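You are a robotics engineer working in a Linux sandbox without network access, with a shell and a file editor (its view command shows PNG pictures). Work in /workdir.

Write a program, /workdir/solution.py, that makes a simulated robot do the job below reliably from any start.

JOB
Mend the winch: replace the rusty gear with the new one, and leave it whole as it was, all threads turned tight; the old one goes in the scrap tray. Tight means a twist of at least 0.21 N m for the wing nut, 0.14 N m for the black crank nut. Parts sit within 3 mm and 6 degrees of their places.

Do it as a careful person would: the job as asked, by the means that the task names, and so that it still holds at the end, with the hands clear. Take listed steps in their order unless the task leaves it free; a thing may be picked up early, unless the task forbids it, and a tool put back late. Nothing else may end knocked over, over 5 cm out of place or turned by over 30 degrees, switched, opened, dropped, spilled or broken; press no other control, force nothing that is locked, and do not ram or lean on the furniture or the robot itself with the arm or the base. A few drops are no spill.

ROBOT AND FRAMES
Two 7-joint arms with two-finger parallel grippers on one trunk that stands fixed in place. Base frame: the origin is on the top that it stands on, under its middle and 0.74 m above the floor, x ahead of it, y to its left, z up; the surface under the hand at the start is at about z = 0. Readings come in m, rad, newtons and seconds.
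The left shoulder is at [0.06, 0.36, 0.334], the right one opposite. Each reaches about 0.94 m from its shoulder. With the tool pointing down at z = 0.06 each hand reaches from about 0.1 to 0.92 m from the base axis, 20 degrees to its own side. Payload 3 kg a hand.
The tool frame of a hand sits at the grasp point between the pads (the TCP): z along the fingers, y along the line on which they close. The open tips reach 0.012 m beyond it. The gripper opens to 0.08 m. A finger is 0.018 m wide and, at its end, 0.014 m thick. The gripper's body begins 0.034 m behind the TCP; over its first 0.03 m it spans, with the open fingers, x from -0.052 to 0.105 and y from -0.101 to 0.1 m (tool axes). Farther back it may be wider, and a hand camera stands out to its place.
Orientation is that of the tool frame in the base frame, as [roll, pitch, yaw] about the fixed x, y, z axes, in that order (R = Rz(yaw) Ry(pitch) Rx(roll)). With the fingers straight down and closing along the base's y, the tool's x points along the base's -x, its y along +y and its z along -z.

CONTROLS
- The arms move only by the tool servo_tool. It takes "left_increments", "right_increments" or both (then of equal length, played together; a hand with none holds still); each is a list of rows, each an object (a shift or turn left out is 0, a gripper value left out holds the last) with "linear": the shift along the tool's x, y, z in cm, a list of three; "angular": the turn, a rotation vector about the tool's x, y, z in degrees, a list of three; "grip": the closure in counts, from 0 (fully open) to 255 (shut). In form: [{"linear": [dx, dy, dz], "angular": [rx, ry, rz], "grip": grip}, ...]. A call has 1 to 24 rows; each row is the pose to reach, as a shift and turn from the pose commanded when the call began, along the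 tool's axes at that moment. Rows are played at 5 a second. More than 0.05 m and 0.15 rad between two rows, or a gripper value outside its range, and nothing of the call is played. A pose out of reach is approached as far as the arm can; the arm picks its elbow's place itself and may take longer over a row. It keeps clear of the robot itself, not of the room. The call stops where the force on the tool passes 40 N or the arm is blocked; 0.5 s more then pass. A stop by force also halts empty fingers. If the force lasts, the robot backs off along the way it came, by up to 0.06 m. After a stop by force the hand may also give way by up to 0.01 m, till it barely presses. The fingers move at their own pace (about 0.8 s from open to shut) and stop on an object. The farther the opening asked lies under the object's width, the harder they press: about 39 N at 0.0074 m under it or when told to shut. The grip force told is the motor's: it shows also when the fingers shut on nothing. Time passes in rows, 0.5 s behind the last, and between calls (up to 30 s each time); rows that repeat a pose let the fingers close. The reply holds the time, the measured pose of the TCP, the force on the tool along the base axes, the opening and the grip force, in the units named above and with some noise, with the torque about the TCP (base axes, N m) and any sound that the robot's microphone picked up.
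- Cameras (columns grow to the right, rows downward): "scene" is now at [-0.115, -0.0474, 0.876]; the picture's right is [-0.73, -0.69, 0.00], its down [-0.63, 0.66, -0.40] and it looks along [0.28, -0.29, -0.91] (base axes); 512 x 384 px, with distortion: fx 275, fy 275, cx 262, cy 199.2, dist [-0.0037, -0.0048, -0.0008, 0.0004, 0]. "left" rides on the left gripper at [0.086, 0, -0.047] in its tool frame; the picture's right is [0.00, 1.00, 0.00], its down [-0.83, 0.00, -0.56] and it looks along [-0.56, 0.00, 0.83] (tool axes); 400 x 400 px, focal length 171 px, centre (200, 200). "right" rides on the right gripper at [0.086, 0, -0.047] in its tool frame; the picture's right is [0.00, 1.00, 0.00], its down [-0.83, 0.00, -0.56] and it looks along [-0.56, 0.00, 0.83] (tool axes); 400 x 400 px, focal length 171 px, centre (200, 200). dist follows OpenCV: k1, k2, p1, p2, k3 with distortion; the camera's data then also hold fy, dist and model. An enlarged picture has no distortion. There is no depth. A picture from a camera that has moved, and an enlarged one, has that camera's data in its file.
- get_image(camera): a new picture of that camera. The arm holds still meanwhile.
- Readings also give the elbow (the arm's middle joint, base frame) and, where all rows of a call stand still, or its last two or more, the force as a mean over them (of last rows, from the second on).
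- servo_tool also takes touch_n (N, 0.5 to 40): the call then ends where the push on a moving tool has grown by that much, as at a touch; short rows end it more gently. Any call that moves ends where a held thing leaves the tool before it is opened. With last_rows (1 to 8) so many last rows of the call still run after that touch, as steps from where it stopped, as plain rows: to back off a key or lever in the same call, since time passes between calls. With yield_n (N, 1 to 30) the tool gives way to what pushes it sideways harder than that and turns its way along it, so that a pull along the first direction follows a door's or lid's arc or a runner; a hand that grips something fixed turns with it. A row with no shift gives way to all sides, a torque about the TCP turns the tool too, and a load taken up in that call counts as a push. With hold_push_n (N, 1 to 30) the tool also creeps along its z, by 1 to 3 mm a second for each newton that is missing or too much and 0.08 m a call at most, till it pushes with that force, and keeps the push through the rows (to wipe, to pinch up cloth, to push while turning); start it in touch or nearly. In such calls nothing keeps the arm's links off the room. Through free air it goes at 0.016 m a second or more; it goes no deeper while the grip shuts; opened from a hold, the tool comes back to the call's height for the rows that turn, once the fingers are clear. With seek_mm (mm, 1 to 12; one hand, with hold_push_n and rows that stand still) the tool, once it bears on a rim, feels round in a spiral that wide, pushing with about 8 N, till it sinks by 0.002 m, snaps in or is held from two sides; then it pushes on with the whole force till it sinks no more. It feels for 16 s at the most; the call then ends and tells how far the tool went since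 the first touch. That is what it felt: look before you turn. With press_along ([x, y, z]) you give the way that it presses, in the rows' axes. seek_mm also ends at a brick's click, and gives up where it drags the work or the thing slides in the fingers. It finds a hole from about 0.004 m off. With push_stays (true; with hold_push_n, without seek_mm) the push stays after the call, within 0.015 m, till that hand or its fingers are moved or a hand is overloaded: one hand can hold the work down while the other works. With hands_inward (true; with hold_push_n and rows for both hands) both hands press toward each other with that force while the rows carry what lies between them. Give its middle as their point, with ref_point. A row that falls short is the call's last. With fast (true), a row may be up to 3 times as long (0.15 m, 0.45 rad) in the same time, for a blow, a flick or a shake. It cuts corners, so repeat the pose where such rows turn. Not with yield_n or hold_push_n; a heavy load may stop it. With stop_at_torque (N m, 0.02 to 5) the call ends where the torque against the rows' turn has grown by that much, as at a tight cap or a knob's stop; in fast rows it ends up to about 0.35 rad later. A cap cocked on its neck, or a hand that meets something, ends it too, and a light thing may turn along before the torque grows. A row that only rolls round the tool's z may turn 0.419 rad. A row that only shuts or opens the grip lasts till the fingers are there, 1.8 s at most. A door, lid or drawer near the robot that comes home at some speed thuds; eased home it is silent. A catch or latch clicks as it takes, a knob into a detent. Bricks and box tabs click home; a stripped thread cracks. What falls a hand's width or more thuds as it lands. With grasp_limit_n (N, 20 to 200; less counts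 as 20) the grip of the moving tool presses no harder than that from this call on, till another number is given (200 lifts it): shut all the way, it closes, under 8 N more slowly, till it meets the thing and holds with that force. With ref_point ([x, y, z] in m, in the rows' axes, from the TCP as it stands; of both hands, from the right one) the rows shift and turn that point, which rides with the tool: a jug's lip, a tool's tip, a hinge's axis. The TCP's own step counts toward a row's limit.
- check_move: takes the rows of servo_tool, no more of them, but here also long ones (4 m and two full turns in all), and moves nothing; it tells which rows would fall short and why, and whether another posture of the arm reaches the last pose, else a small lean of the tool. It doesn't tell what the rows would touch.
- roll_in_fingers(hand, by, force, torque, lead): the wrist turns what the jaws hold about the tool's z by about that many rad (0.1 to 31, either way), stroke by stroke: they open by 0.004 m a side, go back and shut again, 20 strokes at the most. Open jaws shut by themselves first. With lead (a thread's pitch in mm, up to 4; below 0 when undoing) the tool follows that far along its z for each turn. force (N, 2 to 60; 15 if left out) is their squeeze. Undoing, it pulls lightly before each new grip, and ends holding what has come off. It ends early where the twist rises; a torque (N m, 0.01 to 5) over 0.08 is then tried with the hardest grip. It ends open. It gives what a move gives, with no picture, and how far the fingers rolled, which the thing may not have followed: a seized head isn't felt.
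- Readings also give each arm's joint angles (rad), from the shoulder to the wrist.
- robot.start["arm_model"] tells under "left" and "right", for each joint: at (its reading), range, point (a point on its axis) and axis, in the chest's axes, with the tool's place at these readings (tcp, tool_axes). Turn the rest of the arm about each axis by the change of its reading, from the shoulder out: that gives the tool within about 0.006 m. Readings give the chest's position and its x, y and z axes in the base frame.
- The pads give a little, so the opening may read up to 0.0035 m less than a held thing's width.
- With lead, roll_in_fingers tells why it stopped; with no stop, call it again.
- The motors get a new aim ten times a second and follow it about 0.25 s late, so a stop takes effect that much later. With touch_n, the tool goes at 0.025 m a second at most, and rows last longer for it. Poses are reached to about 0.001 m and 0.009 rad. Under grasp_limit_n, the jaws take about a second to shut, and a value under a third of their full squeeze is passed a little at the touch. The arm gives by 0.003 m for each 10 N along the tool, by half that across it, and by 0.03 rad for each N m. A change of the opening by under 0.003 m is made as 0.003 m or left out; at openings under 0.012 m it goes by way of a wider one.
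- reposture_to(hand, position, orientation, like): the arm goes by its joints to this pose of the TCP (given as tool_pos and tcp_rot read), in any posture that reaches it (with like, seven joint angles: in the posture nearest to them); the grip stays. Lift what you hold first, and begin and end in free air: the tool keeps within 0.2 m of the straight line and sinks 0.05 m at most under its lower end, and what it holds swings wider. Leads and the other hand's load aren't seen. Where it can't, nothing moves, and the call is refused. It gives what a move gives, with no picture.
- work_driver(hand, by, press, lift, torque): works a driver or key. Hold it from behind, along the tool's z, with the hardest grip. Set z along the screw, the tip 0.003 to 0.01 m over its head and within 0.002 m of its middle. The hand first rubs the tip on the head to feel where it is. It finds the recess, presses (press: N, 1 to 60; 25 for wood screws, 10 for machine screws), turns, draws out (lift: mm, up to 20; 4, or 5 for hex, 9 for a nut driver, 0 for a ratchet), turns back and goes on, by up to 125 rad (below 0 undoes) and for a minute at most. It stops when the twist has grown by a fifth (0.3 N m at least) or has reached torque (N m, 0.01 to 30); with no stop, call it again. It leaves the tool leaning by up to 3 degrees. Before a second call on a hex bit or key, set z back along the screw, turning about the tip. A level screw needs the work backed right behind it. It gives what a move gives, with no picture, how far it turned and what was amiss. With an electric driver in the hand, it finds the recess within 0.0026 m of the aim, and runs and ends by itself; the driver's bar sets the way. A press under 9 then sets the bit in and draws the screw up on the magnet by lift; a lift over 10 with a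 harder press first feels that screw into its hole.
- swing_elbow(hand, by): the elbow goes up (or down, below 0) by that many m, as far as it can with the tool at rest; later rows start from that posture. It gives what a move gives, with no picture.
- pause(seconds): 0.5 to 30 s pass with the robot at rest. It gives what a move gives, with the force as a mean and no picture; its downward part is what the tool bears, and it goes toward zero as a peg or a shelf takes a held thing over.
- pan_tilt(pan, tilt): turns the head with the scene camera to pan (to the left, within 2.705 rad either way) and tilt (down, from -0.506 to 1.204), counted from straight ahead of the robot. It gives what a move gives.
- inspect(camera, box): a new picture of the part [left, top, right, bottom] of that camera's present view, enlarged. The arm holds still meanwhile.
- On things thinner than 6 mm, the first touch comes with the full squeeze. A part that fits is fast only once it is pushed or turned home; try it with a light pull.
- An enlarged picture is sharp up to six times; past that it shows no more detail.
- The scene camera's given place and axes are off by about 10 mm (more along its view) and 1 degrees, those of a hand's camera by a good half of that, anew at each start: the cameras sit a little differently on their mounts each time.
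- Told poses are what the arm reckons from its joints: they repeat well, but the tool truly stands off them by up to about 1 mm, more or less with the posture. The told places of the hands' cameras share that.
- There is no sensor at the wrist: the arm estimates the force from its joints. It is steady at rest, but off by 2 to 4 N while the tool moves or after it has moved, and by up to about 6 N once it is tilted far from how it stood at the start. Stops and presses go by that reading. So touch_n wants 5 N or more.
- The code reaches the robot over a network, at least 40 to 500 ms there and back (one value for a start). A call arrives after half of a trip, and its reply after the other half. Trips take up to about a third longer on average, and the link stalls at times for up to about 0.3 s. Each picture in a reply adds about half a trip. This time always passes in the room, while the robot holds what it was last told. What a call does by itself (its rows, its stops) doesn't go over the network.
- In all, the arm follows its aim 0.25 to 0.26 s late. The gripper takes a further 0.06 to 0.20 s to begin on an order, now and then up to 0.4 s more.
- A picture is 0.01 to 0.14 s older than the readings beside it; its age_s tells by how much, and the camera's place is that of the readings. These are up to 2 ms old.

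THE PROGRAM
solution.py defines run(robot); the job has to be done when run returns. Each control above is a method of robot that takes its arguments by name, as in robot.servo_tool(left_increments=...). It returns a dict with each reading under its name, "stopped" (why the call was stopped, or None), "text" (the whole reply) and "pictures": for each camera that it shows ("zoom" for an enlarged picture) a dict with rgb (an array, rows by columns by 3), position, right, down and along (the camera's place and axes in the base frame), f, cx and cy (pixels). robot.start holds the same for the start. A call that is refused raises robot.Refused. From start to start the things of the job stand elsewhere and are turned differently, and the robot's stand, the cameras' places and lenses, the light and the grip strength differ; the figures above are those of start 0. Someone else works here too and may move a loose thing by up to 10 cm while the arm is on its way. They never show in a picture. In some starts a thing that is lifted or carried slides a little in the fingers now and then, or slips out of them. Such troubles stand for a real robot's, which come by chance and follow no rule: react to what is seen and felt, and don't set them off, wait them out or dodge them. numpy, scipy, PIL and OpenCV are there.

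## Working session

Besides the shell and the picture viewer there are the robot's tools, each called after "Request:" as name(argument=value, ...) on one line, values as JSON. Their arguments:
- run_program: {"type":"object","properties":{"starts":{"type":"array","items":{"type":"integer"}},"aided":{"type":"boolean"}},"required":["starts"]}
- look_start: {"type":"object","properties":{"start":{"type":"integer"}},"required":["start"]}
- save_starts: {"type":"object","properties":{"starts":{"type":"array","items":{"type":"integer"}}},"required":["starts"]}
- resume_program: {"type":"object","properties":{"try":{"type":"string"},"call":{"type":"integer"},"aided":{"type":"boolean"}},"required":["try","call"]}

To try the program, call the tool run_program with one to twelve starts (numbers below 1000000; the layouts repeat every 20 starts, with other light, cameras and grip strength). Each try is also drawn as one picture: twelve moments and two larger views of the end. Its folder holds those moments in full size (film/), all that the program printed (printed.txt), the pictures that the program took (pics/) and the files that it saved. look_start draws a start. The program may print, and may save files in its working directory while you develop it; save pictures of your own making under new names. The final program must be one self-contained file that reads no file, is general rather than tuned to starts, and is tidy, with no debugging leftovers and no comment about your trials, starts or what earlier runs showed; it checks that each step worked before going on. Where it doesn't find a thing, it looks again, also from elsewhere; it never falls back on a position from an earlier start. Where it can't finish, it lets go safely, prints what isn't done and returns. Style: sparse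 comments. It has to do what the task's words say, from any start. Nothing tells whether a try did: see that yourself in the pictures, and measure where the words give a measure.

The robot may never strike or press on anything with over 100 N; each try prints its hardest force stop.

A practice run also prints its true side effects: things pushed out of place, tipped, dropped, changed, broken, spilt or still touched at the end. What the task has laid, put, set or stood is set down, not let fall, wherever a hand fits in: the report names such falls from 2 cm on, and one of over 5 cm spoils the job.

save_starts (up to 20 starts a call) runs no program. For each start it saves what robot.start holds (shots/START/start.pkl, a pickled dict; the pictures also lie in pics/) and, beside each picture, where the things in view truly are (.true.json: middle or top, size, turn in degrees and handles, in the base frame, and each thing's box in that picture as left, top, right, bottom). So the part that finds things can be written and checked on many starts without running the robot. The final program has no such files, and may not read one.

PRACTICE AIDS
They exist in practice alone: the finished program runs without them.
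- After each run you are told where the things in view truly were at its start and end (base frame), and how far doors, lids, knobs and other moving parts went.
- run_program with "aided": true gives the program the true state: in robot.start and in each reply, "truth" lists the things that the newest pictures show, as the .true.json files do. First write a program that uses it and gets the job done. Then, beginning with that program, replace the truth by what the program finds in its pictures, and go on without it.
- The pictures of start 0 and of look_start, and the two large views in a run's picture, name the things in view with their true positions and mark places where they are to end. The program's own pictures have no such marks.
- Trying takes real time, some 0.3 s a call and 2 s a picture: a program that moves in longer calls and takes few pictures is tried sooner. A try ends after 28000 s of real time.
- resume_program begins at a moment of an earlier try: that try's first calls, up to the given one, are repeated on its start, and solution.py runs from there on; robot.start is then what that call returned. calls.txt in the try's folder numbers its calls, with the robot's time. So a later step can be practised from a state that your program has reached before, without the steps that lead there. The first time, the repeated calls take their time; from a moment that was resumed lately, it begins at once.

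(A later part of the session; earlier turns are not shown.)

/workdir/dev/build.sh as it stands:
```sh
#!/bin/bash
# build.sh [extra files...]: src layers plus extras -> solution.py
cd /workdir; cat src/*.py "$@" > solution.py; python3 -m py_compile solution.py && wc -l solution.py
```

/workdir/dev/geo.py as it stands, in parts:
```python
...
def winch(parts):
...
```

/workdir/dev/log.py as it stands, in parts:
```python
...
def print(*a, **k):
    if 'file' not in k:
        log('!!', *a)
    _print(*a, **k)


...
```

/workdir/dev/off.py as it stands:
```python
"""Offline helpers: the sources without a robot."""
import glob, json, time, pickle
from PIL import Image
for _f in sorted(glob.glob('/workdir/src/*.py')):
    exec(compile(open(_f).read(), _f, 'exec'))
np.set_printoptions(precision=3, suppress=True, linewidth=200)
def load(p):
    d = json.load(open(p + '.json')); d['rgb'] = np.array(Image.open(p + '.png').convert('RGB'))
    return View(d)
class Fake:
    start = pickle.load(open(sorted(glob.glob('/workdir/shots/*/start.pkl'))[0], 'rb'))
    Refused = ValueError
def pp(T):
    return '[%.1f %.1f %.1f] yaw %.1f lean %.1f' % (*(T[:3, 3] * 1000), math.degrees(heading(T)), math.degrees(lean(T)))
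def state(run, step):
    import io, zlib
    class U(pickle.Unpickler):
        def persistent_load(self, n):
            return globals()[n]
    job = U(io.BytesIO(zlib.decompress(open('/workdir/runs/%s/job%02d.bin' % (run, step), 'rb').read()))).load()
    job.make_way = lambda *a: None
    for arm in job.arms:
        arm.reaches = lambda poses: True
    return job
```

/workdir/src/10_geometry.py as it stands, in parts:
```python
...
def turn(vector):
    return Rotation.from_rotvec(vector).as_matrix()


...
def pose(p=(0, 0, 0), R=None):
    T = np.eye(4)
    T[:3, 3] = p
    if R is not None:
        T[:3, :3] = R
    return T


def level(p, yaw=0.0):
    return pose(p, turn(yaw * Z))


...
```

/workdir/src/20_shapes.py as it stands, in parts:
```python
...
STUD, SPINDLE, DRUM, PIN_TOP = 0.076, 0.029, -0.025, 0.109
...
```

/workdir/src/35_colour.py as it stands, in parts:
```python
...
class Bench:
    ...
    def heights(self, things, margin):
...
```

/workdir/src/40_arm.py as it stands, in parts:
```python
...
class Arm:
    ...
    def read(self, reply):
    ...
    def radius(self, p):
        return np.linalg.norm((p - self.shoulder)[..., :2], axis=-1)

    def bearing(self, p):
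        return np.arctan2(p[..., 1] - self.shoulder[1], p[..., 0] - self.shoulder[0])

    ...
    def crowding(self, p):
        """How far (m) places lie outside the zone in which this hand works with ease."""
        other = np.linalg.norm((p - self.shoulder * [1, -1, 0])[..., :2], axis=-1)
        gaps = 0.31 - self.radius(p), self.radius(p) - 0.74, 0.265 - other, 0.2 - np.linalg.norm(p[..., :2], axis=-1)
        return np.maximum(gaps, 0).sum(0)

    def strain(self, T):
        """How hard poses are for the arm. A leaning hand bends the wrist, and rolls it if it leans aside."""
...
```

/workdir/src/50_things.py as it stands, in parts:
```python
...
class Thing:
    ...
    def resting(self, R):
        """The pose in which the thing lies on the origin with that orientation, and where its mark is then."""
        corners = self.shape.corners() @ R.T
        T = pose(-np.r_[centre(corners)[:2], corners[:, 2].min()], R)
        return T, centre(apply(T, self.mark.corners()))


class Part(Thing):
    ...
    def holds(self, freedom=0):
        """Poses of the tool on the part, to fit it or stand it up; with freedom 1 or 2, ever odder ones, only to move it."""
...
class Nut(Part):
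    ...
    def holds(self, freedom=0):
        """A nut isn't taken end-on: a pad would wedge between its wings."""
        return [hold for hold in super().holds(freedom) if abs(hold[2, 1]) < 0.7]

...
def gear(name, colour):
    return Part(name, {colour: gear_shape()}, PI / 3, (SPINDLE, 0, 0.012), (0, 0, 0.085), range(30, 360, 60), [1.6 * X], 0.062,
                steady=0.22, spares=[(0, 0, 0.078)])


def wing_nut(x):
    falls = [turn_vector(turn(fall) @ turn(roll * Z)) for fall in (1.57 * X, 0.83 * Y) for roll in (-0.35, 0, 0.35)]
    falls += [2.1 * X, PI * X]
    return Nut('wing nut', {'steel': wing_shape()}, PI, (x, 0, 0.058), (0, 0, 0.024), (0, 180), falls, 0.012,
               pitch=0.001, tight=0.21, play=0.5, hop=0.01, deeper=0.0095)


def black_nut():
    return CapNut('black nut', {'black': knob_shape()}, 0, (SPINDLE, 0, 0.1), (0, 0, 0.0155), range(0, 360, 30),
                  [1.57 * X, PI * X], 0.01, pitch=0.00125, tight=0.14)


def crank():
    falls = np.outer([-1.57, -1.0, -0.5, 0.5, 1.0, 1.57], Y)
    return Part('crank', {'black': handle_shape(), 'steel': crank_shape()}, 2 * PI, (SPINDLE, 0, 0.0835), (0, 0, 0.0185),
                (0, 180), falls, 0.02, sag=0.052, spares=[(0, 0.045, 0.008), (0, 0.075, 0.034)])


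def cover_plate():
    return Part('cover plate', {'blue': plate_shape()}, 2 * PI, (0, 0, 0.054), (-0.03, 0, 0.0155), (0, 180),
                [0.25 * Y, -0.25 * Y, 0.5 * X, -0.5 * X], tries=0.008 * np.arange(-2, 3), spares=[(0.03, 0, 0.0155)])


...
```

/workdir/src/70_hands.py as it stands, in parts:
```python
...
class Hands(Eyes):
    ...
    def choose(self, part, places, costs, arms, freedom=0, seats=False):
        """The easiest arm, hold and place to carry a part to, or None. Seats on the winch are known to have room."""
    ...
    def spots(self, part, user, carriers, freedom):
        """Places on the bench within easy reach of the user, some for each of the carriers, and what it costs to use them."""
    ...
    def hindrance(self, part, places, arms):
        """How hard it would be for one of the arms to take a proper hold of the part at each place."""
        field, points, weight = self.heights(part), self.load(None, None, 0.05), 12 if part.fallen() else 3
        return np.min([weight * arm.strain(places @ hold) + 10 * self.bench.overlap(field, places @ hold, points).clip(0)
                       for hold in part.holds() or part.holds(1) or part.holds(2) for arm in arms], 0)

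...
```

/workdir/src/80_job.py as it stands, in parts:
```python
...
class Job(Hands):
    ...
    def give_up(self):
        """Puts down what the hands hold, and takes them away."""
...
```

```bash
cd /workdir && cat > /tmp/g1.py <<'E'
import sys; sys.path.insert(0,'/workdir/dev')
exec(open('/workdir/dev/off.py').read())
def fresh(run, step):
    job = state(run, step)
    for a, b in zip([job.old, job.new] + job.stack, [gear('rusty gear', 'rust'), gear('new gear', 'gold'), cover_plate(), wing_nut(-STUD), wing_nut(STUD), crank(), black_nut()]):
        a.__dict__.update({k: v for k, v in b.__dict__.items() if k not in ('pose', 'lost', 'seat', 'in_hand', 'undone')})
    return job
def lay(part, x, y, yaw, fall=None):
    T, _ = part.resting(turn(part.falls[0] if fall is None else fall))
    part.pose = level([x, y, 0], yaw) @ T
if __name__ == '__main__':
    job = fresh('093_start358', 9); old = job.old; arm = job.arms[0]
    job.winch.give_up(old)
    for x, y in ((0.112, -0.702), (0.3, -0.72), (0.15, 0.0)):
        print(x, y, 'radius', arm.radius(np.array([x, y, 0])), 'bearing', np.degrees(arm.bearing(np.array([x, y, 0]))))
        for yaw in np.arange(0, 360, 30):
            lay(old, x, y, np.radians(yaw), 1.64 * X)
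            axis = old.pose[:3, 2]
            t = time.time()
            plan = job.choose(old, *job.spots(old, arm, job.arms, 0), job.arms, 0)
            print('  axis %4.0f' % np.degrees(np.arctan2(axis[1], axis[0])), 'strain', [round(float(arm.strain(old.pose @ h)), 3) for h in old.holds()],
                  'hind %.2f' % job.hindrance(old, old.pose[None], [arm])[0], plan and pp(plan[2]), '%.1fs' % (time.time() - t))
E
python3 /tmp/g1.py
```

```text
0.112 -0.702 radius 0.3459306288838847 bearing -81.35457746574639
  axis  -90 strain [0.0, 0.055] hind 1.81 None 0.1s
  axis  -60 strain [0.0, 0.111] hind 1.39 None 0.1s
  axis  -30 strain [0.0, 0.3] hind 0.97 None 0.1s
  axis   -0 strain [0.0, 0.275] hind 0.12 None 0.1s
  axis   30 strain [0.087, 0.22] hind 1.31 None 0.1s
  axis   60 strain [0.212, 0.174] hind 2.36 None 0.1s
  axis   90 strain [0.274, 0.174] hind 2.36 None 0.1s
  axis  120 strain [0.541, 0.167] hind 2.44 None 0.1s
  axis  150 strain [0.185, 0.099] hind 2.00 None 0.1s
  axis  180 strain [0.052, 0.027] hind 1.70 None 0.1s
  axis -150 strain [0.0, 0.0] hind 1.60 None 0.1s
  axis -120 strain [0.0, 0.003] hind 1.81 None 0.1s
0.3 -0.72 radius 0.4326661530556787 bearing -56.309932474020215
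  axis  -90 strain [0.0, 0.001] hind 1.56 None 0.1s
  axis  -60 strain [0.0, 0.063] hind 1.99 None 0.1s
  axis  -30 strain [0.0, 0.127] hind 1.59 None 0.1s
  axis   -0 strain [0.0, 0.275] hind 1.29 None 0.1s
  axis   30 strain [0.0, 0.249] hind 0.58 None 0.1s
  axis   60 strain [0.077, 0.184] hind 1.64 None 0.4s
  axis   90 strain [0.127, 0.083] hind 1.08 None 0.4s
  axis  120 strain [0.187, 0.071] hind 1.12 None 0.3s
  axis  150 strain [0.453, 0.074] hind 1.17 None 0.3s
  axis  180 strain [0.1, 0.048] hind 0.75 [70.2 -660.1 0.5] yaw -120.0 lean 2.3 0.4s
  axis -150 strain [0.015, 0.0] hind 0.00 [70.2 -660.1 0.5] yaw -120.0 lean 2.3 0.3s
  axis -120 strain [0.0, 0.0] hind 1.21 None 0.1s
0.15 0.0 radius 0.37107950630558945 bearing 75.96375653207353
  axis  -90 strain [0.464, 0.152] hind 1.82 [314.2 262.4 2.0] yaw -60.0 lean 8.6 0.4s
  axis  -60 strain [0.219, 0.09] hind 1.21 None 0.1s
  axis  -30 strain [0.066, 0.034] hind 0.80 None 0.1s
  axis   -0 strain [0.0, 0.0] hind 0.39 None 0.1s
  axis   30 strain [0.0, 0.0] hind 0.45 None 0.1s
  axis   60 strain [0.0, 0.04] hind 0.58 None 0.1s
  axis   90 strain [0.045, 0.114] hind 0.98 None 0.1s
  axis  120 strain [0.088, 0.218] hind 1.57 None 0.1s
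  axis  150 strain [0.119, 0.4] hind 1.85 None 0.1s
  axis  180 strain [0.252, 0.391] hind 3.44 None 0.1s
  axis -150 strain [0.273, 0.281] hind 3.69 None 0.1s
  axis -120 strain [0.283, 0.204] hind 2.72 None 0.1s
```

```bash
cd /workdir && cat src/35_colour.py | sed -n '28,80p'; cat > /tmp/g2.py <<'E'
exec(open('/tmp/g1.py').read().split("if __name__")[0])
ims=[]
for run in ('093_start358','093_start352','093_start368'):
    job = fresh(run, 9)
    h = job.heights(margin=0.0); cells = job.bench.cells
    im = np.zeros(h.shape + (3,), np.uint8)
    im[h < 0] = (200, 170, 120); im[(h >= 0) & (h < 0.2)] = (60, 60, 200); im[h >= 0.2] = (70, 70, 70)
    z = job.arms[0].crowding(cells) < 0.01
    im[z, 1] = np.minimum(im[z, 1].astype(int) + 50, 255)
    ims.append(im[::-1, ::-1]); print(cells[0,0], cells[-1,-1], h.max())
Image.fromarray(np.concatenate(ims, 0)).resize((im.shape[1]*3//2, im.shape[0]*9//2), 0).save('/tmp/m.png')
E
python3 /tmp/g2.py
```

```text
            near = self.distance(view.camera()[:3, 3]) < 0.55
            seen = (wood & near & view.inside(uv)).astype(np.uint8)
            self.bare |= cv2.morphologyEx(seen, cv2.MORPH_OPEN, np.ones((3, 3), np.uint8)) > 0

    def is_bare(self, point):
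        return self.bare[self.distance(point) < 0.05].mean() > 0.8

    def distance(self, point):
        return np.linalg.norm(self.cells[..., :2] - point[:2], axis=2)

    def index(self, points):
        cells = np.round((points[..., :2] - self.ORIGIN) / self.CELL).astype(np.int32)
        return cells.clip(0, np.array(self.bare.shape, np.int32) - 1)

    def footprint(self, points, margin=0.0):
        mask = cv2.fillConvexPoly(np.zeros(self.bare.shape, np.uint8), cv2.convexHull(self.index(points)[:, ::-1].copy()), 1)
        return self.widened(mask, margin) > 0

    def widened(self, field, margin):
        return cv2.dilate(field, cv2.getStructuringElement(cv2.MORPH_ELLIPSE, (2 * round(margin / self.CELL) + 1,) * 2))

    def strange(self):
        return cv2.morphologyEx((~self.bare).astype(np.uint8), cv2.MORPH_OPEN, np.ones((4, 4), np.uint8))

    def back(self):
        return np.flatnonzero(self.bare.sum(1) > 60).max(initial=0)

    def elbow_room(self):
        """How far each place is from the unknown things before the robot, and from what may lie along the back edge."""
        clutter = self.strange() * (self.cells[..., 0] > 0.2)
        clutter[max(self.back() - 20, 0):] = 1
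        return cv2.distanceTransform(1 - clutter, cv2.DIST_L2, 5) * self.CELL

    def heights(self, things, margin):
        strange = self.strange()
        depth = cv2.dilate(cv2.distanceTransform(strange, cv2.DIST_L2, 5).clip(0, 100), np.ones((1, 25), np.uint8))
        behind = np.cumsum(strange * (self.cells[..., 0] > 0.2), 0)  # a thing may lean back over bare wood
        field = (self.CELL * np.maximum(2 * depth * strange, 2.8 * behind) - 0.0005).clip(None, 0.27).astype(np.float32)
        rear = np.maximum.accumulate(strange * (self.cells[..., 0] > self.cells[self.back(), 0, 0] - 0.15))
        overhung = cv2.dilate(rear, np.ones((1, 41), np.uint8))  # a thin spout may reach out sideways
        field = np.maximum(field, np.where(overhung, 0.2, -1), dtype=np.float32)
        field[self.back() + 1:] = 0.27  # a wall may rise behind the bench
        for shape, T in things:
            for _, hull in shape.solids:
                points = apply(T, hull)
                field[self.footprint(points) & (field < points[:, 2].max())] = points[:, 2].max()
        return self.widened(field, margin)

    def overlap(self, field, poses, points):
        """How deep the points reach into the field at each of the poses."""
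        world = points @ poses[:, :3, :3].transpose(0, 2, 1) + poses[:, None, :3, 3]
        cells = self.index(world)
        return (field[cells[..., 0], cells[..., 1]] - world[..., 2]).max(1)
[-0.15 -1.   -0.  ] [0.795 0.995 0.   ] 0.27
[-0.15 -1.   -0.  ] [0.795 0.995 0.   ] 0.27
[-0.15 -1.   -0.  ] [0.795 0.995 0.   ] 0.27
```

View /tmp/m.png

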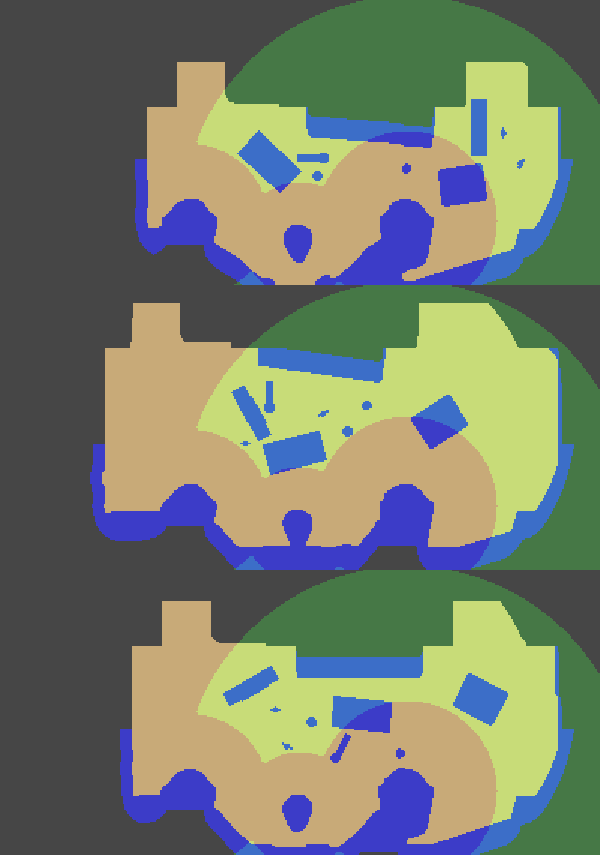

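```bash
cd /workdir && cat dev/x_fault.py
```

```text
# ---- development only: lets go of a carried part now and then, to exercise the recovery ----
_play = Arm.play


class _Fault:
    rng = None
    steps = set()


def _faulty_play(self, poses, widths=None, **options):
    if _Fault.rng is None:
        _Fault.rng = np.random.default_rng(int(self.robot.start['pictures']['left']['rgb'].sum()))
        _Fault.steps = set(_Fault.rng.choice(np.arange(4, 16), 4, replace=False).tolist())
    part = self.held
    way = poses[-1][:3, 3] - self.goal[:3, 3]
    if (part and not isinstance(part, Winch) and _Log.step in _Fault.steps and len(poses) > 2 and norm(way) > 0.015
            and not ('touch_n' in options and way[2] < 0) and _Fault.rng.random() < 0.4):
        _Fault.steps.discard(_Log.step)
        k = int(_Fault.rng.integers(0, len(poses) - 1))
        log('FAULT', part.name, 'at', _pp(poses[k] @ part.in_hand))
        self.held = None
        _play(self, poses[:k + 3], {k: self.width + 0.006}, **options)
        self.held = part
        return _play(self, [self.goal], {0: 0.0}) or _play(self, [self.goal] * 3)
    return _play(self, poses, widths, **options)


Arm.play = _faulty_play
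_shown = print


def print(*a, **k):
    if a and a[0] == 'Trying again:':
        return log('!!', *a)
    _shown(*a, **k)
```

```bash
cd /workdir && sed 's/np.arange(4, 16), 4, replace=False).tolist())/np.arange(4, 16), 2, replace=False).tolist()) | {9, 10}/' dev/x_fault.py > /tmp/x_fault2.py && dev/build.sh dev/log.py /tmp/x_fault2.py
```

```text
2325 solution.py
```

Request:
run_program(starts=[429,430,431,432,433,434,435,436,437,439,440,441], aided=true)

```text
start 429: the program ran to its end; ended at 1504 s after 832 calls; force stops 0; side effects: none; picture: runs/101_start429/film.png
truly, at the start (base frame, m): winch frame middle [0.29, 0.096, 0.055], turned -83.0 degrees; new gear middle [0.148, 0.059, 0.044], turned -73.0 degrees; winch cover plate middle [0.29, 0.096, 0.06], turned -83.0 degrees; winch crank middle [0.329, 0.072, 0.106], turned -83.0 degrees; wing nut middle [0.28, 0.172, 0.067], turned -83.0 degrees; black crank nut middle [0.294, 0.067, 0.108], turned -83.0 degrees; rusty gear middle [0.294, 0.068, 0.056], turned -83.0 degrees; winch scrap top [0.182, -0.165, 0.004], turned -3.0 degrees; leaflet middle [0.52, -0.038, 0.133], turned -86.0 degrees; oil can middle [0.58, 0.43, 0.093], turned -75.0 degrees
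truly, at the end (base frame, m): winch frame middle [0.29, 0.096, 0.055], turned -82.0 degrees; new gear middle [0.294, 0.067, 0.056], turned -82.0 degrees; winch cover plate middle [0.29, 0.096, 0.06], turned -81.0 degrees; winch crank middle [0.329, 0.072, 0.106], turned -83.0 degrees; wing nut middle [0.279, 0.171, 0.067], turned -20.0 degrees; wing nut middle [0.301, 0.021, 0.067], turned -27.0 degrees; black crank nut middle [0.294, 0.067, 0.108], turned -69.0 degrees; rusty gear middle [0.205, -0.151, 0.048], turned -93.0 degrees; winch scrap top [0.182, -0.165, 0.004], turned -3.0 degrees; wire brush middle [0.57, -0.47, 0.02], turned -98.0 degrees
The wing nut is tight: 0.59 N m.
The wing nut is tight: 0.71 N m.
The black nut is tight: 0.78 N m.
The winch is mended.
steps 17

start 430: the program ran to its end; ended at 1436 s after 767 calls; force stops 0; side effects: none; picture: runs/101_start430/film.png
truly, at the start (base frame, m): winch frame middle [0.34, 0.05, 0.055], turned -21.0 degrees; new gear middle [0.476, -0.262, 0.044], turned -30.0 degrees; winch cover plate middle [0.34, 0.05, 0.06], turned -21.0 degrees; winch crank middle [0.38, 0.073, 0.106], turned -21.0 degrees; wing nut middle [0.269, 0.078, 0.067], turned -21.0 degrees; wing nut middle [0.411, 0.023, 0.067], turned -21.0 degrees; black crank nut middle [0.367, 0.04, 0.108], turned -21.0 degrees; winch scrap top [0.151, -0.19, 0.004], turned 154.0 degrees; leaflet middle [0.601, 0.009, 0.133], turned -83.0 degrees; oil can middle [0.63, 0.38, 0.093], turned -75.0 degrees; wire brush middle [0.62, -0.52, 0.02], turned -98.0 degrees
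truly, at the end (base frame, m): winch frame middle [0.34, 0.049, 0.055], turned -22.0 degrees; new gear middle [0.366, 0.038, 0.056], turned -19.0 degrees; winch cover plate middle [0.341, 0.049, 0.06], turned -22.0 degrees; winch crank middle [0.378, 0.072, 0.106], turned -20.0 degrees; wing nut middle [0.269, 0.077, 0.067], turned -32.0 degrees; wing nut middle [0.411, 0.021, 0.067], turned -37.0 degrees; black crank nut middle [0.367, 0.039, 0.108], turned -20.0 degrees; rusty gear middle [0.157, -0.177, 0.048], turned -26.0 degrees; winch scrap top [0.151, -0.19, 0.004], turned 154.0 degrees; oil can middle [0.63, 0.38, 0.093], turned -75.0 degrees; wire brush middle [0.62, -0.52, 0.02], turned -98.0 degrees
The wing nut is tight: 0.52 N m.
The wing nut is tight: 0.47 N m.
The black nut is tight: 0.47 N m.
The winch is mended.
steps 17

start 431: the program ran to its end; ended at 1520 s after 886 calls; force stops 0; side effects: none; picture: runs/101_start431/film.png
truly, at the start (base frame, m): winch frame middle [0.236, 0.117, 0.055], turned -56.0 degrees; new gear middle [0.408, -0.019, 0.044], turned -113.0 degrees; winch cover plate middle [0.236, 0.117, 0.06], turned -56.0 degrees; winch crank middle [0.281, 0.113, 0.106], turned -56.0 degrees; wing nut middle [0.194, 0.181, 0.067], turned -56.0 degrees; wing nut middle [0.278, 0.054, 0.067], turned -56.0 degrees; black crank nut middle [0.252, 0.093, 0.108], turned -56.0 degrees; winch scrap top [0.233, -0.161, 0.004], turned -38.0 degrees; leaflet middle [0.592, -0.148, 0.133], turned -86.0 degrees; oil can middle [0.63, 0.38, 0.093], turned -75.0 degrees; scrap tray middle [0.233, -0.161, 0.018], turned -38.0 degrees
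truly, at the end (base frame, m): winch frame middle [0.236, 0.116, 0.055], turned -56.0 degrees; new gear middle [0.252, 0.092, 0.056], turned -115.0 degrees; winch cover plate middle [0.237, 0.117, 0.06], turned -56.0 degrees; winch crank middle [0.281, 0.112, 0.106], turned -56.0 degrees; wing nut middle [0.194, 0.18, 0.067], turned 53.0 degrees; wing nut middle [0.279, 0.053, 0.067], turned -28.0 degrees; black crank nut middle [0.253, 0.092, 0.108], turned -41.0 degrees; rusty gear middle [0.268, -0.152, 0.048], turned -68.0 degrees; winch scrap top [0.233, -0.161, 0.004], turned -38.0 degrees; oil can middle [0.63, 0.38, 0.093], turned -75.0 degrees; wire brush middle [0.62, -0.52, 0.02], turned -98.0 degrees
The wing nut is tight: 0.70 N m.
The wing nut is tight: 0.57 N m.
The black nut is tight: 0.43 N m.
The winch is mended.
steps 17

start 432: the program ran to its end; ended at 1632 s after 721 calls; force stops 1, the hardest at 40 N; side effects: none; picture: runs/101_start432/film.png
truly, at the start (base frame, m): winch frame middle [0.239, 0.015, 0.055], turned -75.0 degrees; new gear middle [0.397, -0.225, 0.044], turned 94.0 degrees; winch cover plate middle [0.239, 0.015, 0.06], turned -75.0 degrees; winch crank middle [0.281, -0.004, 0.106], turned -75.0 degrees; wing nut middle [0.22, 0.088, 0.067], turned -75.0 degrees; wing nut middle [0.259, -0.059, 0.067], turned -75.0 degrees; black crank nut middle [0.247, -0.013, 0.108], turned -75.0 degrees; winch scrap top [0.342, -0.468, 0.004], turned -58.0 degrees; leaflet middle [0.59, -0.085, 0.133], turned -98.0 degrees; oil can middle [0.63, 0.28, 0.093], turned -75.0 degrees; scrap tray middle [0.342, -0.468, 0.018], turned -58.0 degrees; wire brush middle [0.62, -0.62, 0.02], turned -98.0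 degrees
truly, at the end (base frame, m): winch frame middle [0.262, 0.023, 0.055], turned -89.0 degrees; new gear middle [0.371, -0.058, 0.012], turned -154.0 degrees; winch cover plate middle [0.388, 0.17, 0.006], turned -149.0 degrees; winch crank middle [0.425, 0.1, 0.024], turned -90.0 degrees; wing nut middle [0.271, 0.18, 0.01], turned -90.0 degrees; wing nut middle [0.398, -0.071, 0.01], turned -85.0 degrees; black crank nut middle [0.311, -0.161, 0.008], turned -178.0 degrees; rusty gear middle [0.34, -0.47, 0.017], turned -122.0 degrees; winch scrap top [0.342, -0.468, 0.004], turned -58.0 degrees; leaflet middle [0.59, -0.085, 0.133], turned -98.0 degrees; oil can middle [0.63, 0.28, 0.093], turned -75.0 degrees
Stopped: too many setbacks. Not done: fit the new gear, fit the cover plate, fit the wing nut, fit the wing nut, fit the crank, fit the black nut, put the winch back, clear the hands.
steps 10

start 433: the program ran to its end; ended at 1028 s after 462 calls; force stops 1, the hardest at 40 N; side effects: none; picture: runs/101_start433/film.png
truly, at the start (base frame, m): winch frame middle [0.213, 0.085, 0.055], turned -80.0 degrees; new gear middle [0.339, 0.052, 0.044], turned -90.0 degrees; winch cover plate middle [0.213, 0.085, 0.06], turned -80.0 degrees; winch crank middle [0.253, 0.062, 0.106], turned -80.0 degrees; wing nut middle [0.201, 0.16, 0.067], turned -80.0 degrees; wing nut middle [0.226, 0.01, 0.067], turned -80.0 degrees; black crank nut middle [0.218, 0.056, 0.108], turned -80.0 degrees; winch scrap top [0.262, -0.136, 0.004], turned 72.0 degrees; leaflet middle [0.501, 0.188, 0.133], turned -89.0 degrees; wire brush middle [0.62, -0.32, 0.02], turned -98.0 degrees; oil can middle [0.63, 0.58, 0.093], turned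 -75.0 degrees
truly, at the end (base frame, m): winch frame middle [0.21, 0.076, 0.055], turned -82.0 degrees; new gear middle [0.34, 0.051, 0.044], turned -93.0 degrees; winch cover plate middle [0.371, -0.36, 0.006], turned -150.0 degrees; winch crank middle [0.5, -0.177, 0.024], turned -119.0 degrees; wing nut middle [0.311, 0.28, 0.01], turned -60.0 degrees; wing nut middle [0.43, -0.26, 0.01], turned -120.0 degrees; black crank nut middle [0.29, 0.221, 0.008], turned -27.0 degrees; rusty gear middle [0.374, -0.134, 0.012], turned -110.0 degrees; winch scrap top [0.261, -0.136, 0.004], turned 72.0 degrees; scrap tray middle [0.261, -0.136, 0.018], turned 72.0 degrees; wire brush middle [0.62, -0.32, 0.02], turned -98.0 degrees; leaflet middle [0.501, 0.188, 0.133], turned -89.0 degrees; oil can middle [0.63, 0.58, 0.093], turned -75.0 degrees
Stopped: the rusty gear is lost. Not done: scrap the rusty gear, fit the new gear, fit the cover plate, fit the wing nut, fit the wing nut, fit the crank, fit the black nut, put the winch back, clear the hands.
steps 9

start 434: the program ran to its end; ended at 1547 s after 711 calls; force stops 0; side effects: none; picture: runs/101_start434/film.png
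truly, at the start (base frame, m): winch frame middle [0.28, 0.259, 0.055], turned -96.0 degrees; new gear middle [0.279, 0.032, 0.044], turned -66.0 degrees; winch cover plate middle [0.28, 0.259, 0.06], turned -96.0 degrees; winch crank middle [0.312, 0.226, 0.106], turned -96.0 degrees; wing nut middle [0.289, 0.335, 0.067], turned -96.0 degrees; black crank nut middle [0.277, 0.23, 0.108], turned -96.0 degrees; winch scrap top [0.246, -0.18, 0.004], turned -118.0 degrees; leaflet middle [0.545, 0.156, 0.133], turned -99.0 degrees; oil can middle [0.63, 0.58, 0.093], turned -75.0 degrees
truly, at the end (base frame, m): winch frame middle [0.304, 0.033, 0.055], turned -119.0 degrees; new gear middle [0.29, 0.007, 0.056], turned -58.0 degrees; winch cover plate middle [0.304, 0.034, 0.06], turned -119.0 degrees; winch crank middle [0.5, -0.197, 0.024], turned -120.0 degrees; wing nut middle [0.341, 0.099, 0.067], turned -53.0 degrees; wing nut middle [0.295, -0.039, 0.018], turned 143.0 degrees; black crank nut middle [0.17, 0.12, 0.008], turned -143.0 degrees; rusty gear middle [0.271, -0.167, 0.048], turned -118.0 degrees; winch scrap top [0.246, -0.18, 0.004], turned -118.0 degrees; leaflet middle [0.545, 0.156, 0.133], turned -99.0 degrees; oil can middle [0.63, 0.58, 0.093], turned -75.0 degrees
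The wing nut is tight: 0.48 N m.
Stopped: the wing nut is lost. Not done: fit the wing nut, fit the crank, fit the black nut, put the winch back, clear the hands.
steps 13

start 435: the program ran to its end; ended at 1420 s after 750 calls; force stops 0; side effects: none; picture: runs/101_start435/film.png
truly, at the start (base frame, m): winch frame middle [0.249, -0.122, 0.055], turned -87.0 degrees; new gear middle [0.415, -0.196, 0.044], turned 175.0 degrees; winch cover plate middle [0.249, -0.122, 0.06], turned -87.0 degrees; winch crank middle [0.286, -0.149, 0.106], turned -87.0 degrees; wing nut middle [0.245, -0.046, 0.067], turned -87.0 degrees; wing nut middle [0.253, -0.197, 0.067], turned -87.0 degrees; black crank nut middle [0.251, -0.151, 0.108], turned -87.0 degrees; winch scrap top [0.291, -0.533, 0.004], turned -129.0 degrees; leaflet middle [0.608, -0.185, 0.133], turned -90.0 degrees; scrap tray middle [0.291, -0.533, 0.018], turned -129.0 degrees; oil can middle [0.63, 0.23, 0.093], turned -75.0 degrees
truly, at the end (base frame, m): winch frame middle [0.249, -0.121, 0.055], turned -87.0 degrees; new gear middle [0.25, -0.15, 0.056], turned 156.0 degrees; winch cover plate middle [0.25, -0.122, 0.06], turned -87.0 degrees; winch crank middle [0.286, -0.147, 0.106], turned -86.0 degrees; wing nut middle [0.245, -0.045, 0.067], turned -62.0 degrees; wing nut middle [0.253, -0.197, 0.067], turned -60.0 degrees; black crank nut middle [0.251, -0.15, 0.108], turned -83.0 degrees; rusty gear middle [0.303, -0.541, 0.048], turned -130.0 degrees; winch scrap top [0.291, -0.533, 0.004], turned -129.0 degrees; scrap tray middle [0.291, -0.533, 0.018], turned -129.0 degrees; oil can middle [0.63, 0.23, 0.093], turned -75.0 degrees; wire brush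 middle [0.62, -0.67, 0.02], turned -98.0 degrees
The wing nut is tight: 0.52 N m.
The wing nut is tight: 0.46 N m.
The black nut is tight: 0.45 N m.
The winch is mended.
steps 17

start 436: the program ran to its end; ended at 1688 s after 990 calls; force stops 0; side effects: none; picture: runs/101_start436/film.png
truly, at the start (base frame, m): winch frame middle [0.305, 0.074, 0.055], turned -118.0 degrees; new gear middle [0.255, -0.175, 0.044], turned -40.0 degrees; winch cover plate middle [0.305, 0.074, 0.06], turned -118.0 degrees; winch crank middle [0.323, 0.032, 0.106], turned -118.0 degrees; wing nut middle [0.341, 0.141, 0.067], turned -118.0 degrees; black crank nut middle [0.292, 0.048, 0.108], turned -118.0 degrees; winch scrap top [0.112, -0.153, 0.004], turned -169.0 degrees; leaflet middle [0.589, -0.09, 0.133], turned -82.0 degrees; oil can middle [0.63, 0.38, 0.093], turned -75.0 degrees
truly, at the end (base frame, m): winch frame middle [0.303, 0.074, 0.055], turned -117.0 degrees; new gear middle [0.29, 0.048, 0.056], turned 3.0 degrees; winch cover plate middle [0.304, 0.074, 0.06], turned -117.0 degrees; winch crank middle [0.321, 0.032, 0.106], turned -118.0 degrees; wing nut middle [0.338, 0.142, 0.067], turned -133.0 degrees; black crank nut middle [0.29, 0.048, 0.108], turned 23.0 degrees; rusty gear middle [0.112, -0.155, 0.016], turned -54.0 degrees; winch scrap top [0.11, -0.154, 0.004], turned -168.0 degrees; oil can middle [0.63, 0.38, 0.093], turned -75.0 degrees; wire brush middle [0.62, -0.52, 0.02], turned -98.0 degrees
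The wing nut is tight: 0.86 N m.
The wing nut is tight: 0.74 N m.
The black nut is tight: 0.45 N m.
The winch is mended.
steps 17

start 437: the program ran to its end; ended at 1597 s after 820 calls; force stops 0; side effects: none; picture: runs/101_start437/film.png
truly, at the start (base frame, m): winch frame middle [0.297, 0.178, 0.055], turned -73.0 degrees; new gear middle [0.429, -0.031, 0.044], turned 134.0 degrees; winch cover plate middle [0.297, 0.178, 0.06], turned -73.0 degrees; winch crank middle [0.339, 0.161, 0.106], turned -73.0 degrees; wing nut middle [0.274, 0.251, 0.067], turned -73.0 degrees; wing nut middle [0.319, 0.106, 0.067], turned -73.0 degrees; black crank nut middle [0.305, 0.151, 0.108], turned -73.0 degrees; rusty gear middle [0.305, 0.151, 0.056], turned -73.0 degrees; winch scrap top [0.194, -0.086, 0.004], turned -137.0 degrees; leaflet middle [0.585, 0.08, 0.133], turned -86.0 degrees; oil can middle [0.63, 0.48, 0.093], turned -75.0 degrees
truly, at the end (base frame, m): winch frame middle [0.298, 0.179, 0.055], turned -73.0 degrees; new gear middle [0.306, 0.151, 0.056], turned 168.0 degrees; winch cover plate middle [0.298, 0.179, 0.06], turned -73.0 degrees; winch crank middle [0.34, 0.161, 0.106], turned -74.0 degrees; wing nut middle [0.276, 0.252, 0.067], turned -5.0 degrees; wing nut middle [0.32, 0.106, 0.067], turned -34.0 degrees; black crank nut middle [0.306, 0.151, 0.108], turned 87.0 degrees; rusty gear middle [0.21, -0.071, 0.048], turned -47.0 degrees; winch scrap top [0.194, -0.086, 0.004], turned -137.0 degrees; wire brush middle [0.62, -0.42, 0.02], turned -98.0 degrees
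The wing nut is tight: 0.45 N m.
The wing nut is tight: 0.84 N m.
The black nut is tight: 0.49 N m.
The winch is mended.
steps 17

start 439: the program ran to its end; ended at 1460 s after 824 calls; force stops 0; side effects: none; picture: runs/101_start439/film.png
truly, at the start (base frame, m): winch frame middle [0.207, -0.067, 0.055], turned -148.0 degrees; new gear middle [0.327, -0.199, 0.044], turned -50.0 degrees; winch cover plate middle [0.207, -0.067, 0.06], turned -148.0 degrees; winch crank middle [0.201, -0.113, 0.106], turned -148.0 degrees; wing nut middle [0.271, -0.027, 0.067], turned -148.0 degrees; wing nut middle [0.142, -0.108, 0.067], turned -148.0 degrees; black crank nut middle [0.182, -0.083, 0.108], turned -148.0 degrees; winch scrap top [0.279, -0.416, 0.004], turned -48.0 degrees; leaflet middle [0.532, -0.236, 0.133], turned -94.0 degrees; oil can middle [0.58, 0.18, 0.093], turned -75.0 degrees; scrap tray middle [0.279, -0.416, 0.018], turned -48.0 degrees
truly, at the end (base frame, m): winch frame middle [0.207, -0.065, 0.055], turned -149.0 degrees; new gear middle [0.183, -0.08, 0.056], turned -88.0 degrees; winch cover plate middle [0.208, -0.066, 0.06], turned -149.0 degrees; winch crank middle [0.201, -0.11, 0.106], turned -149.0 degrees; wing nut middle [0.272, -0.026, 0.067], turned -50.0 degrees; wing nut middle [0.142, -0.105, 0.067], turned -67.0 degrees; black crank nut middle [0.183, -0.08, 0.108], turned -140.0 degrees; rusty gear middle [0.276, -0.389, 0.048], turned -108.0 degrees; winch scrap top [0.279, -0.416, 0.004], turned -48.0 degrees; scrap tray middle [0.279, -0.416, 0.018], turned -48.0 degrees; oil can middle [0.58, 0.18, 0.093], turned -75.0 degrees; wire brush middle [0.57, -0.72, 0.02], turned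 -98.0 degrees
The wing nut is tight: 0.63 N m.
The wing nut is tight: 0.44 N m.
The black nut is tight: 0.46 N m.
The winch is mended.
steps 17

start 440: the program ran to its end; ended at 1503 s after 891 calls; force stops 0; side effects: none; picture: runs/101_start440/film.png
truly, at the start (base frame, m): winch frame middle [0.201, -0.168, 0.055], turned -136.0 degrees; new gear middle [0.354, -0.372, 0.044], turned -142.0 degrees; winch cover plate middle [0.201, -0.168, 0.06], turned -136.0 degrees; winch crank middle [0.204, -0.214, 0.106], turned -136.0 degrees; black crank nut middle [0.18, -0.188, 0.108], turned -136.0 degrees; rusty gear middle [0.18, -0.188, 0.056], turned -136.0 degrees; winch scrap top [0.384, -0.506, 0.004], turned -118.0 degrees; leaflet middle [0.597, -0.23, 0.133], turned -87.0 degrees; scrap tray middle [0.384, -0.506, 0.018], turned -118.0 degrees; oil can middle [0.63, 0.18, 0.093], turned -75.0 degrees
truly, at the end (base frame, m): winch frame middle [0.205, -0.165, 0.055], turned -136.0 degrees; new gear middle [0.184, -0.185, 0.056], turned -134.0 degrees; winch cover plate middle [0.205, -0.165, 0.06], turned -136.0 degrees; winch crank middle [0.209, -0.209, 0.106], turned -134.0 degrees; wing nut middle [0.259, -0.112, 0.067], turned -56.0 degrees; black crank nut middle [0.184, -0.185, 0.108], turned -138.0 degrees; rusty gear middle [0.384, -0.505, 0.048], turned -178.0 degrees; winch scrap top [0.384, -0.506, 0.004], turned -118.0 degrees; scrap tray middle [0.384, -0.506, 0.018], turned -118.0 degrees; oil can middle [0.63, 0.18, 0.093], turned -75.0 degrees
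The wing nut is tight: 1.04 N m.
The wing nut is tight: 0.81 N m.
The black nut is tight: 0.44 N m.
The winch is mended.
steps 17

start 441: the program ran to its end; ended at 1533 s after 861 calls; force stops 0; side effects: none; picture: runs/101_start441/film.png
truly, at the start (base frame, m): winch frame middle [0.261, -0.226, 0.055], turned -57.0 degrees; new gear middle [0.308, -0.413, 0.044], turned 23.0 degrees; winch cover plate middle [0.261, -0.226, 0.06], turned -57.0 degrees; winch crank middle [0.307, -0.23, 0.106], turned -57.0 degrees; wing nut middle [0.22, -0.162, 0.067], turned -57.0 degrees; wing nut middle [0.303, -0.289, 0.067], turned -57.0 degrees; black crank nut middle [0.277, -0.25, 0.108], turned -57.0 degrees; rusty gear middle [0.277, -0.25, 0.056], turned -57.0 degrees; winch scrap top [0.237, -0.622, 0.004], turned -93.0 degrees; leaflet middle [0.491, -0.352, 0.133], turned -85.0 degrees; oil can middle [0.58, 0.13, 0.093], turned -75.0 degrees; scrap tray middle [0.237, -0.622, 0.018], turned -93.0 degrees
truly, at the end (base frame, m): winch frame middle [0.259, -0.22, 0.055], turned -57.0 degrees; new gear middle [0.274, -0.244, 0.056], turned 4.0 degrees; winch cover plate middle [0.259, -0.22, 0.06], turned -57.0 degrees; winch crank middle [0.304, -0.225, 0.106], turned -57.0 degrees; wing nut middle [0.218, -0.156, 0.067], turned -79.0 degrees; wing nut middle [0.3, -0.284, 0.067], turned -64.0 degrees; black crank nut middle [0.275, -0.244, 0.108], turned -54.0 degrees; rusty gear middle [0.239, -0.622, 0.048], turned 147.0 degrees; winch scrap top [0.237, -0.622, 0.004], turned -93.0 degrees; scrap tray middle [0.237, -0.622, 0.018], turned -93.0 degrees; leaflet middle [0.491, -0.352, 0.133], turned -85.0 degrees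; wire brush middle [0.57, -0.77, 0.02], turned -98.0 degrees
The wing nut is tight: 0.48 N m.
The wing nut is tight: 0.80 N m.
The black nut is tight: 0.64 N m.
The winch is mended.
steps 17
```

```bash
cd /workdir && ls && ls dev src && cat dev/build.sh && wc -l src/*.py && ls runs | tail -20
```

```text
__pycache__
dev
pics
runs
shots
solution.py
src
start0
dev:
base.py
brief.sh
build.sh
ctx.sh
final_a.py
final_b.py
geo.py
late.sh
lay.py
lib.py
log.py
mont.py
off.py
plans.sh
resume.py
seq.py
shapes_param.py
show.sh
st.py
sum.sh
surv.py
x_cal.py
x_drop.py
x_esc.py
x_fault.py
x_hull.py
x_reach.py
x_read.py
x_rep.py
x_survey.py
x_twist.py

src:
10_geometry.py
20_shapes.py
30_vision.py
35_colour.py
40_arm.py
50_things.py
60_eyes.py
70_hands.py
80_job.py
#!/bin/bash
# build.sh [extra files...]: src layers plus extras -> solution.py
cd /workdir; cat src/*.py "$@" > solution.py; python3 -m py_compile solution.py && wc -l solution.py
   185 src/10_geometry.py
    84 src/20_shapes.py
   249 src/30_vision.py
    80 src/35_colour.py
   283 src/40_arm.py
   236 src/50_things.py
   201 src/60_eyes.py
   310 src/70_hands.py
   446 src/80_job.py
  2074 total
094_start417
094_start418
095_start418
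096_start418
097_start405
098_start405
099_start357
100_start418
101_start429
101_start430
101_start431
101_start432
101_start433
101_start434
101_start435
101_start436
101_start437
101_start439
101_start440
101_start441
```

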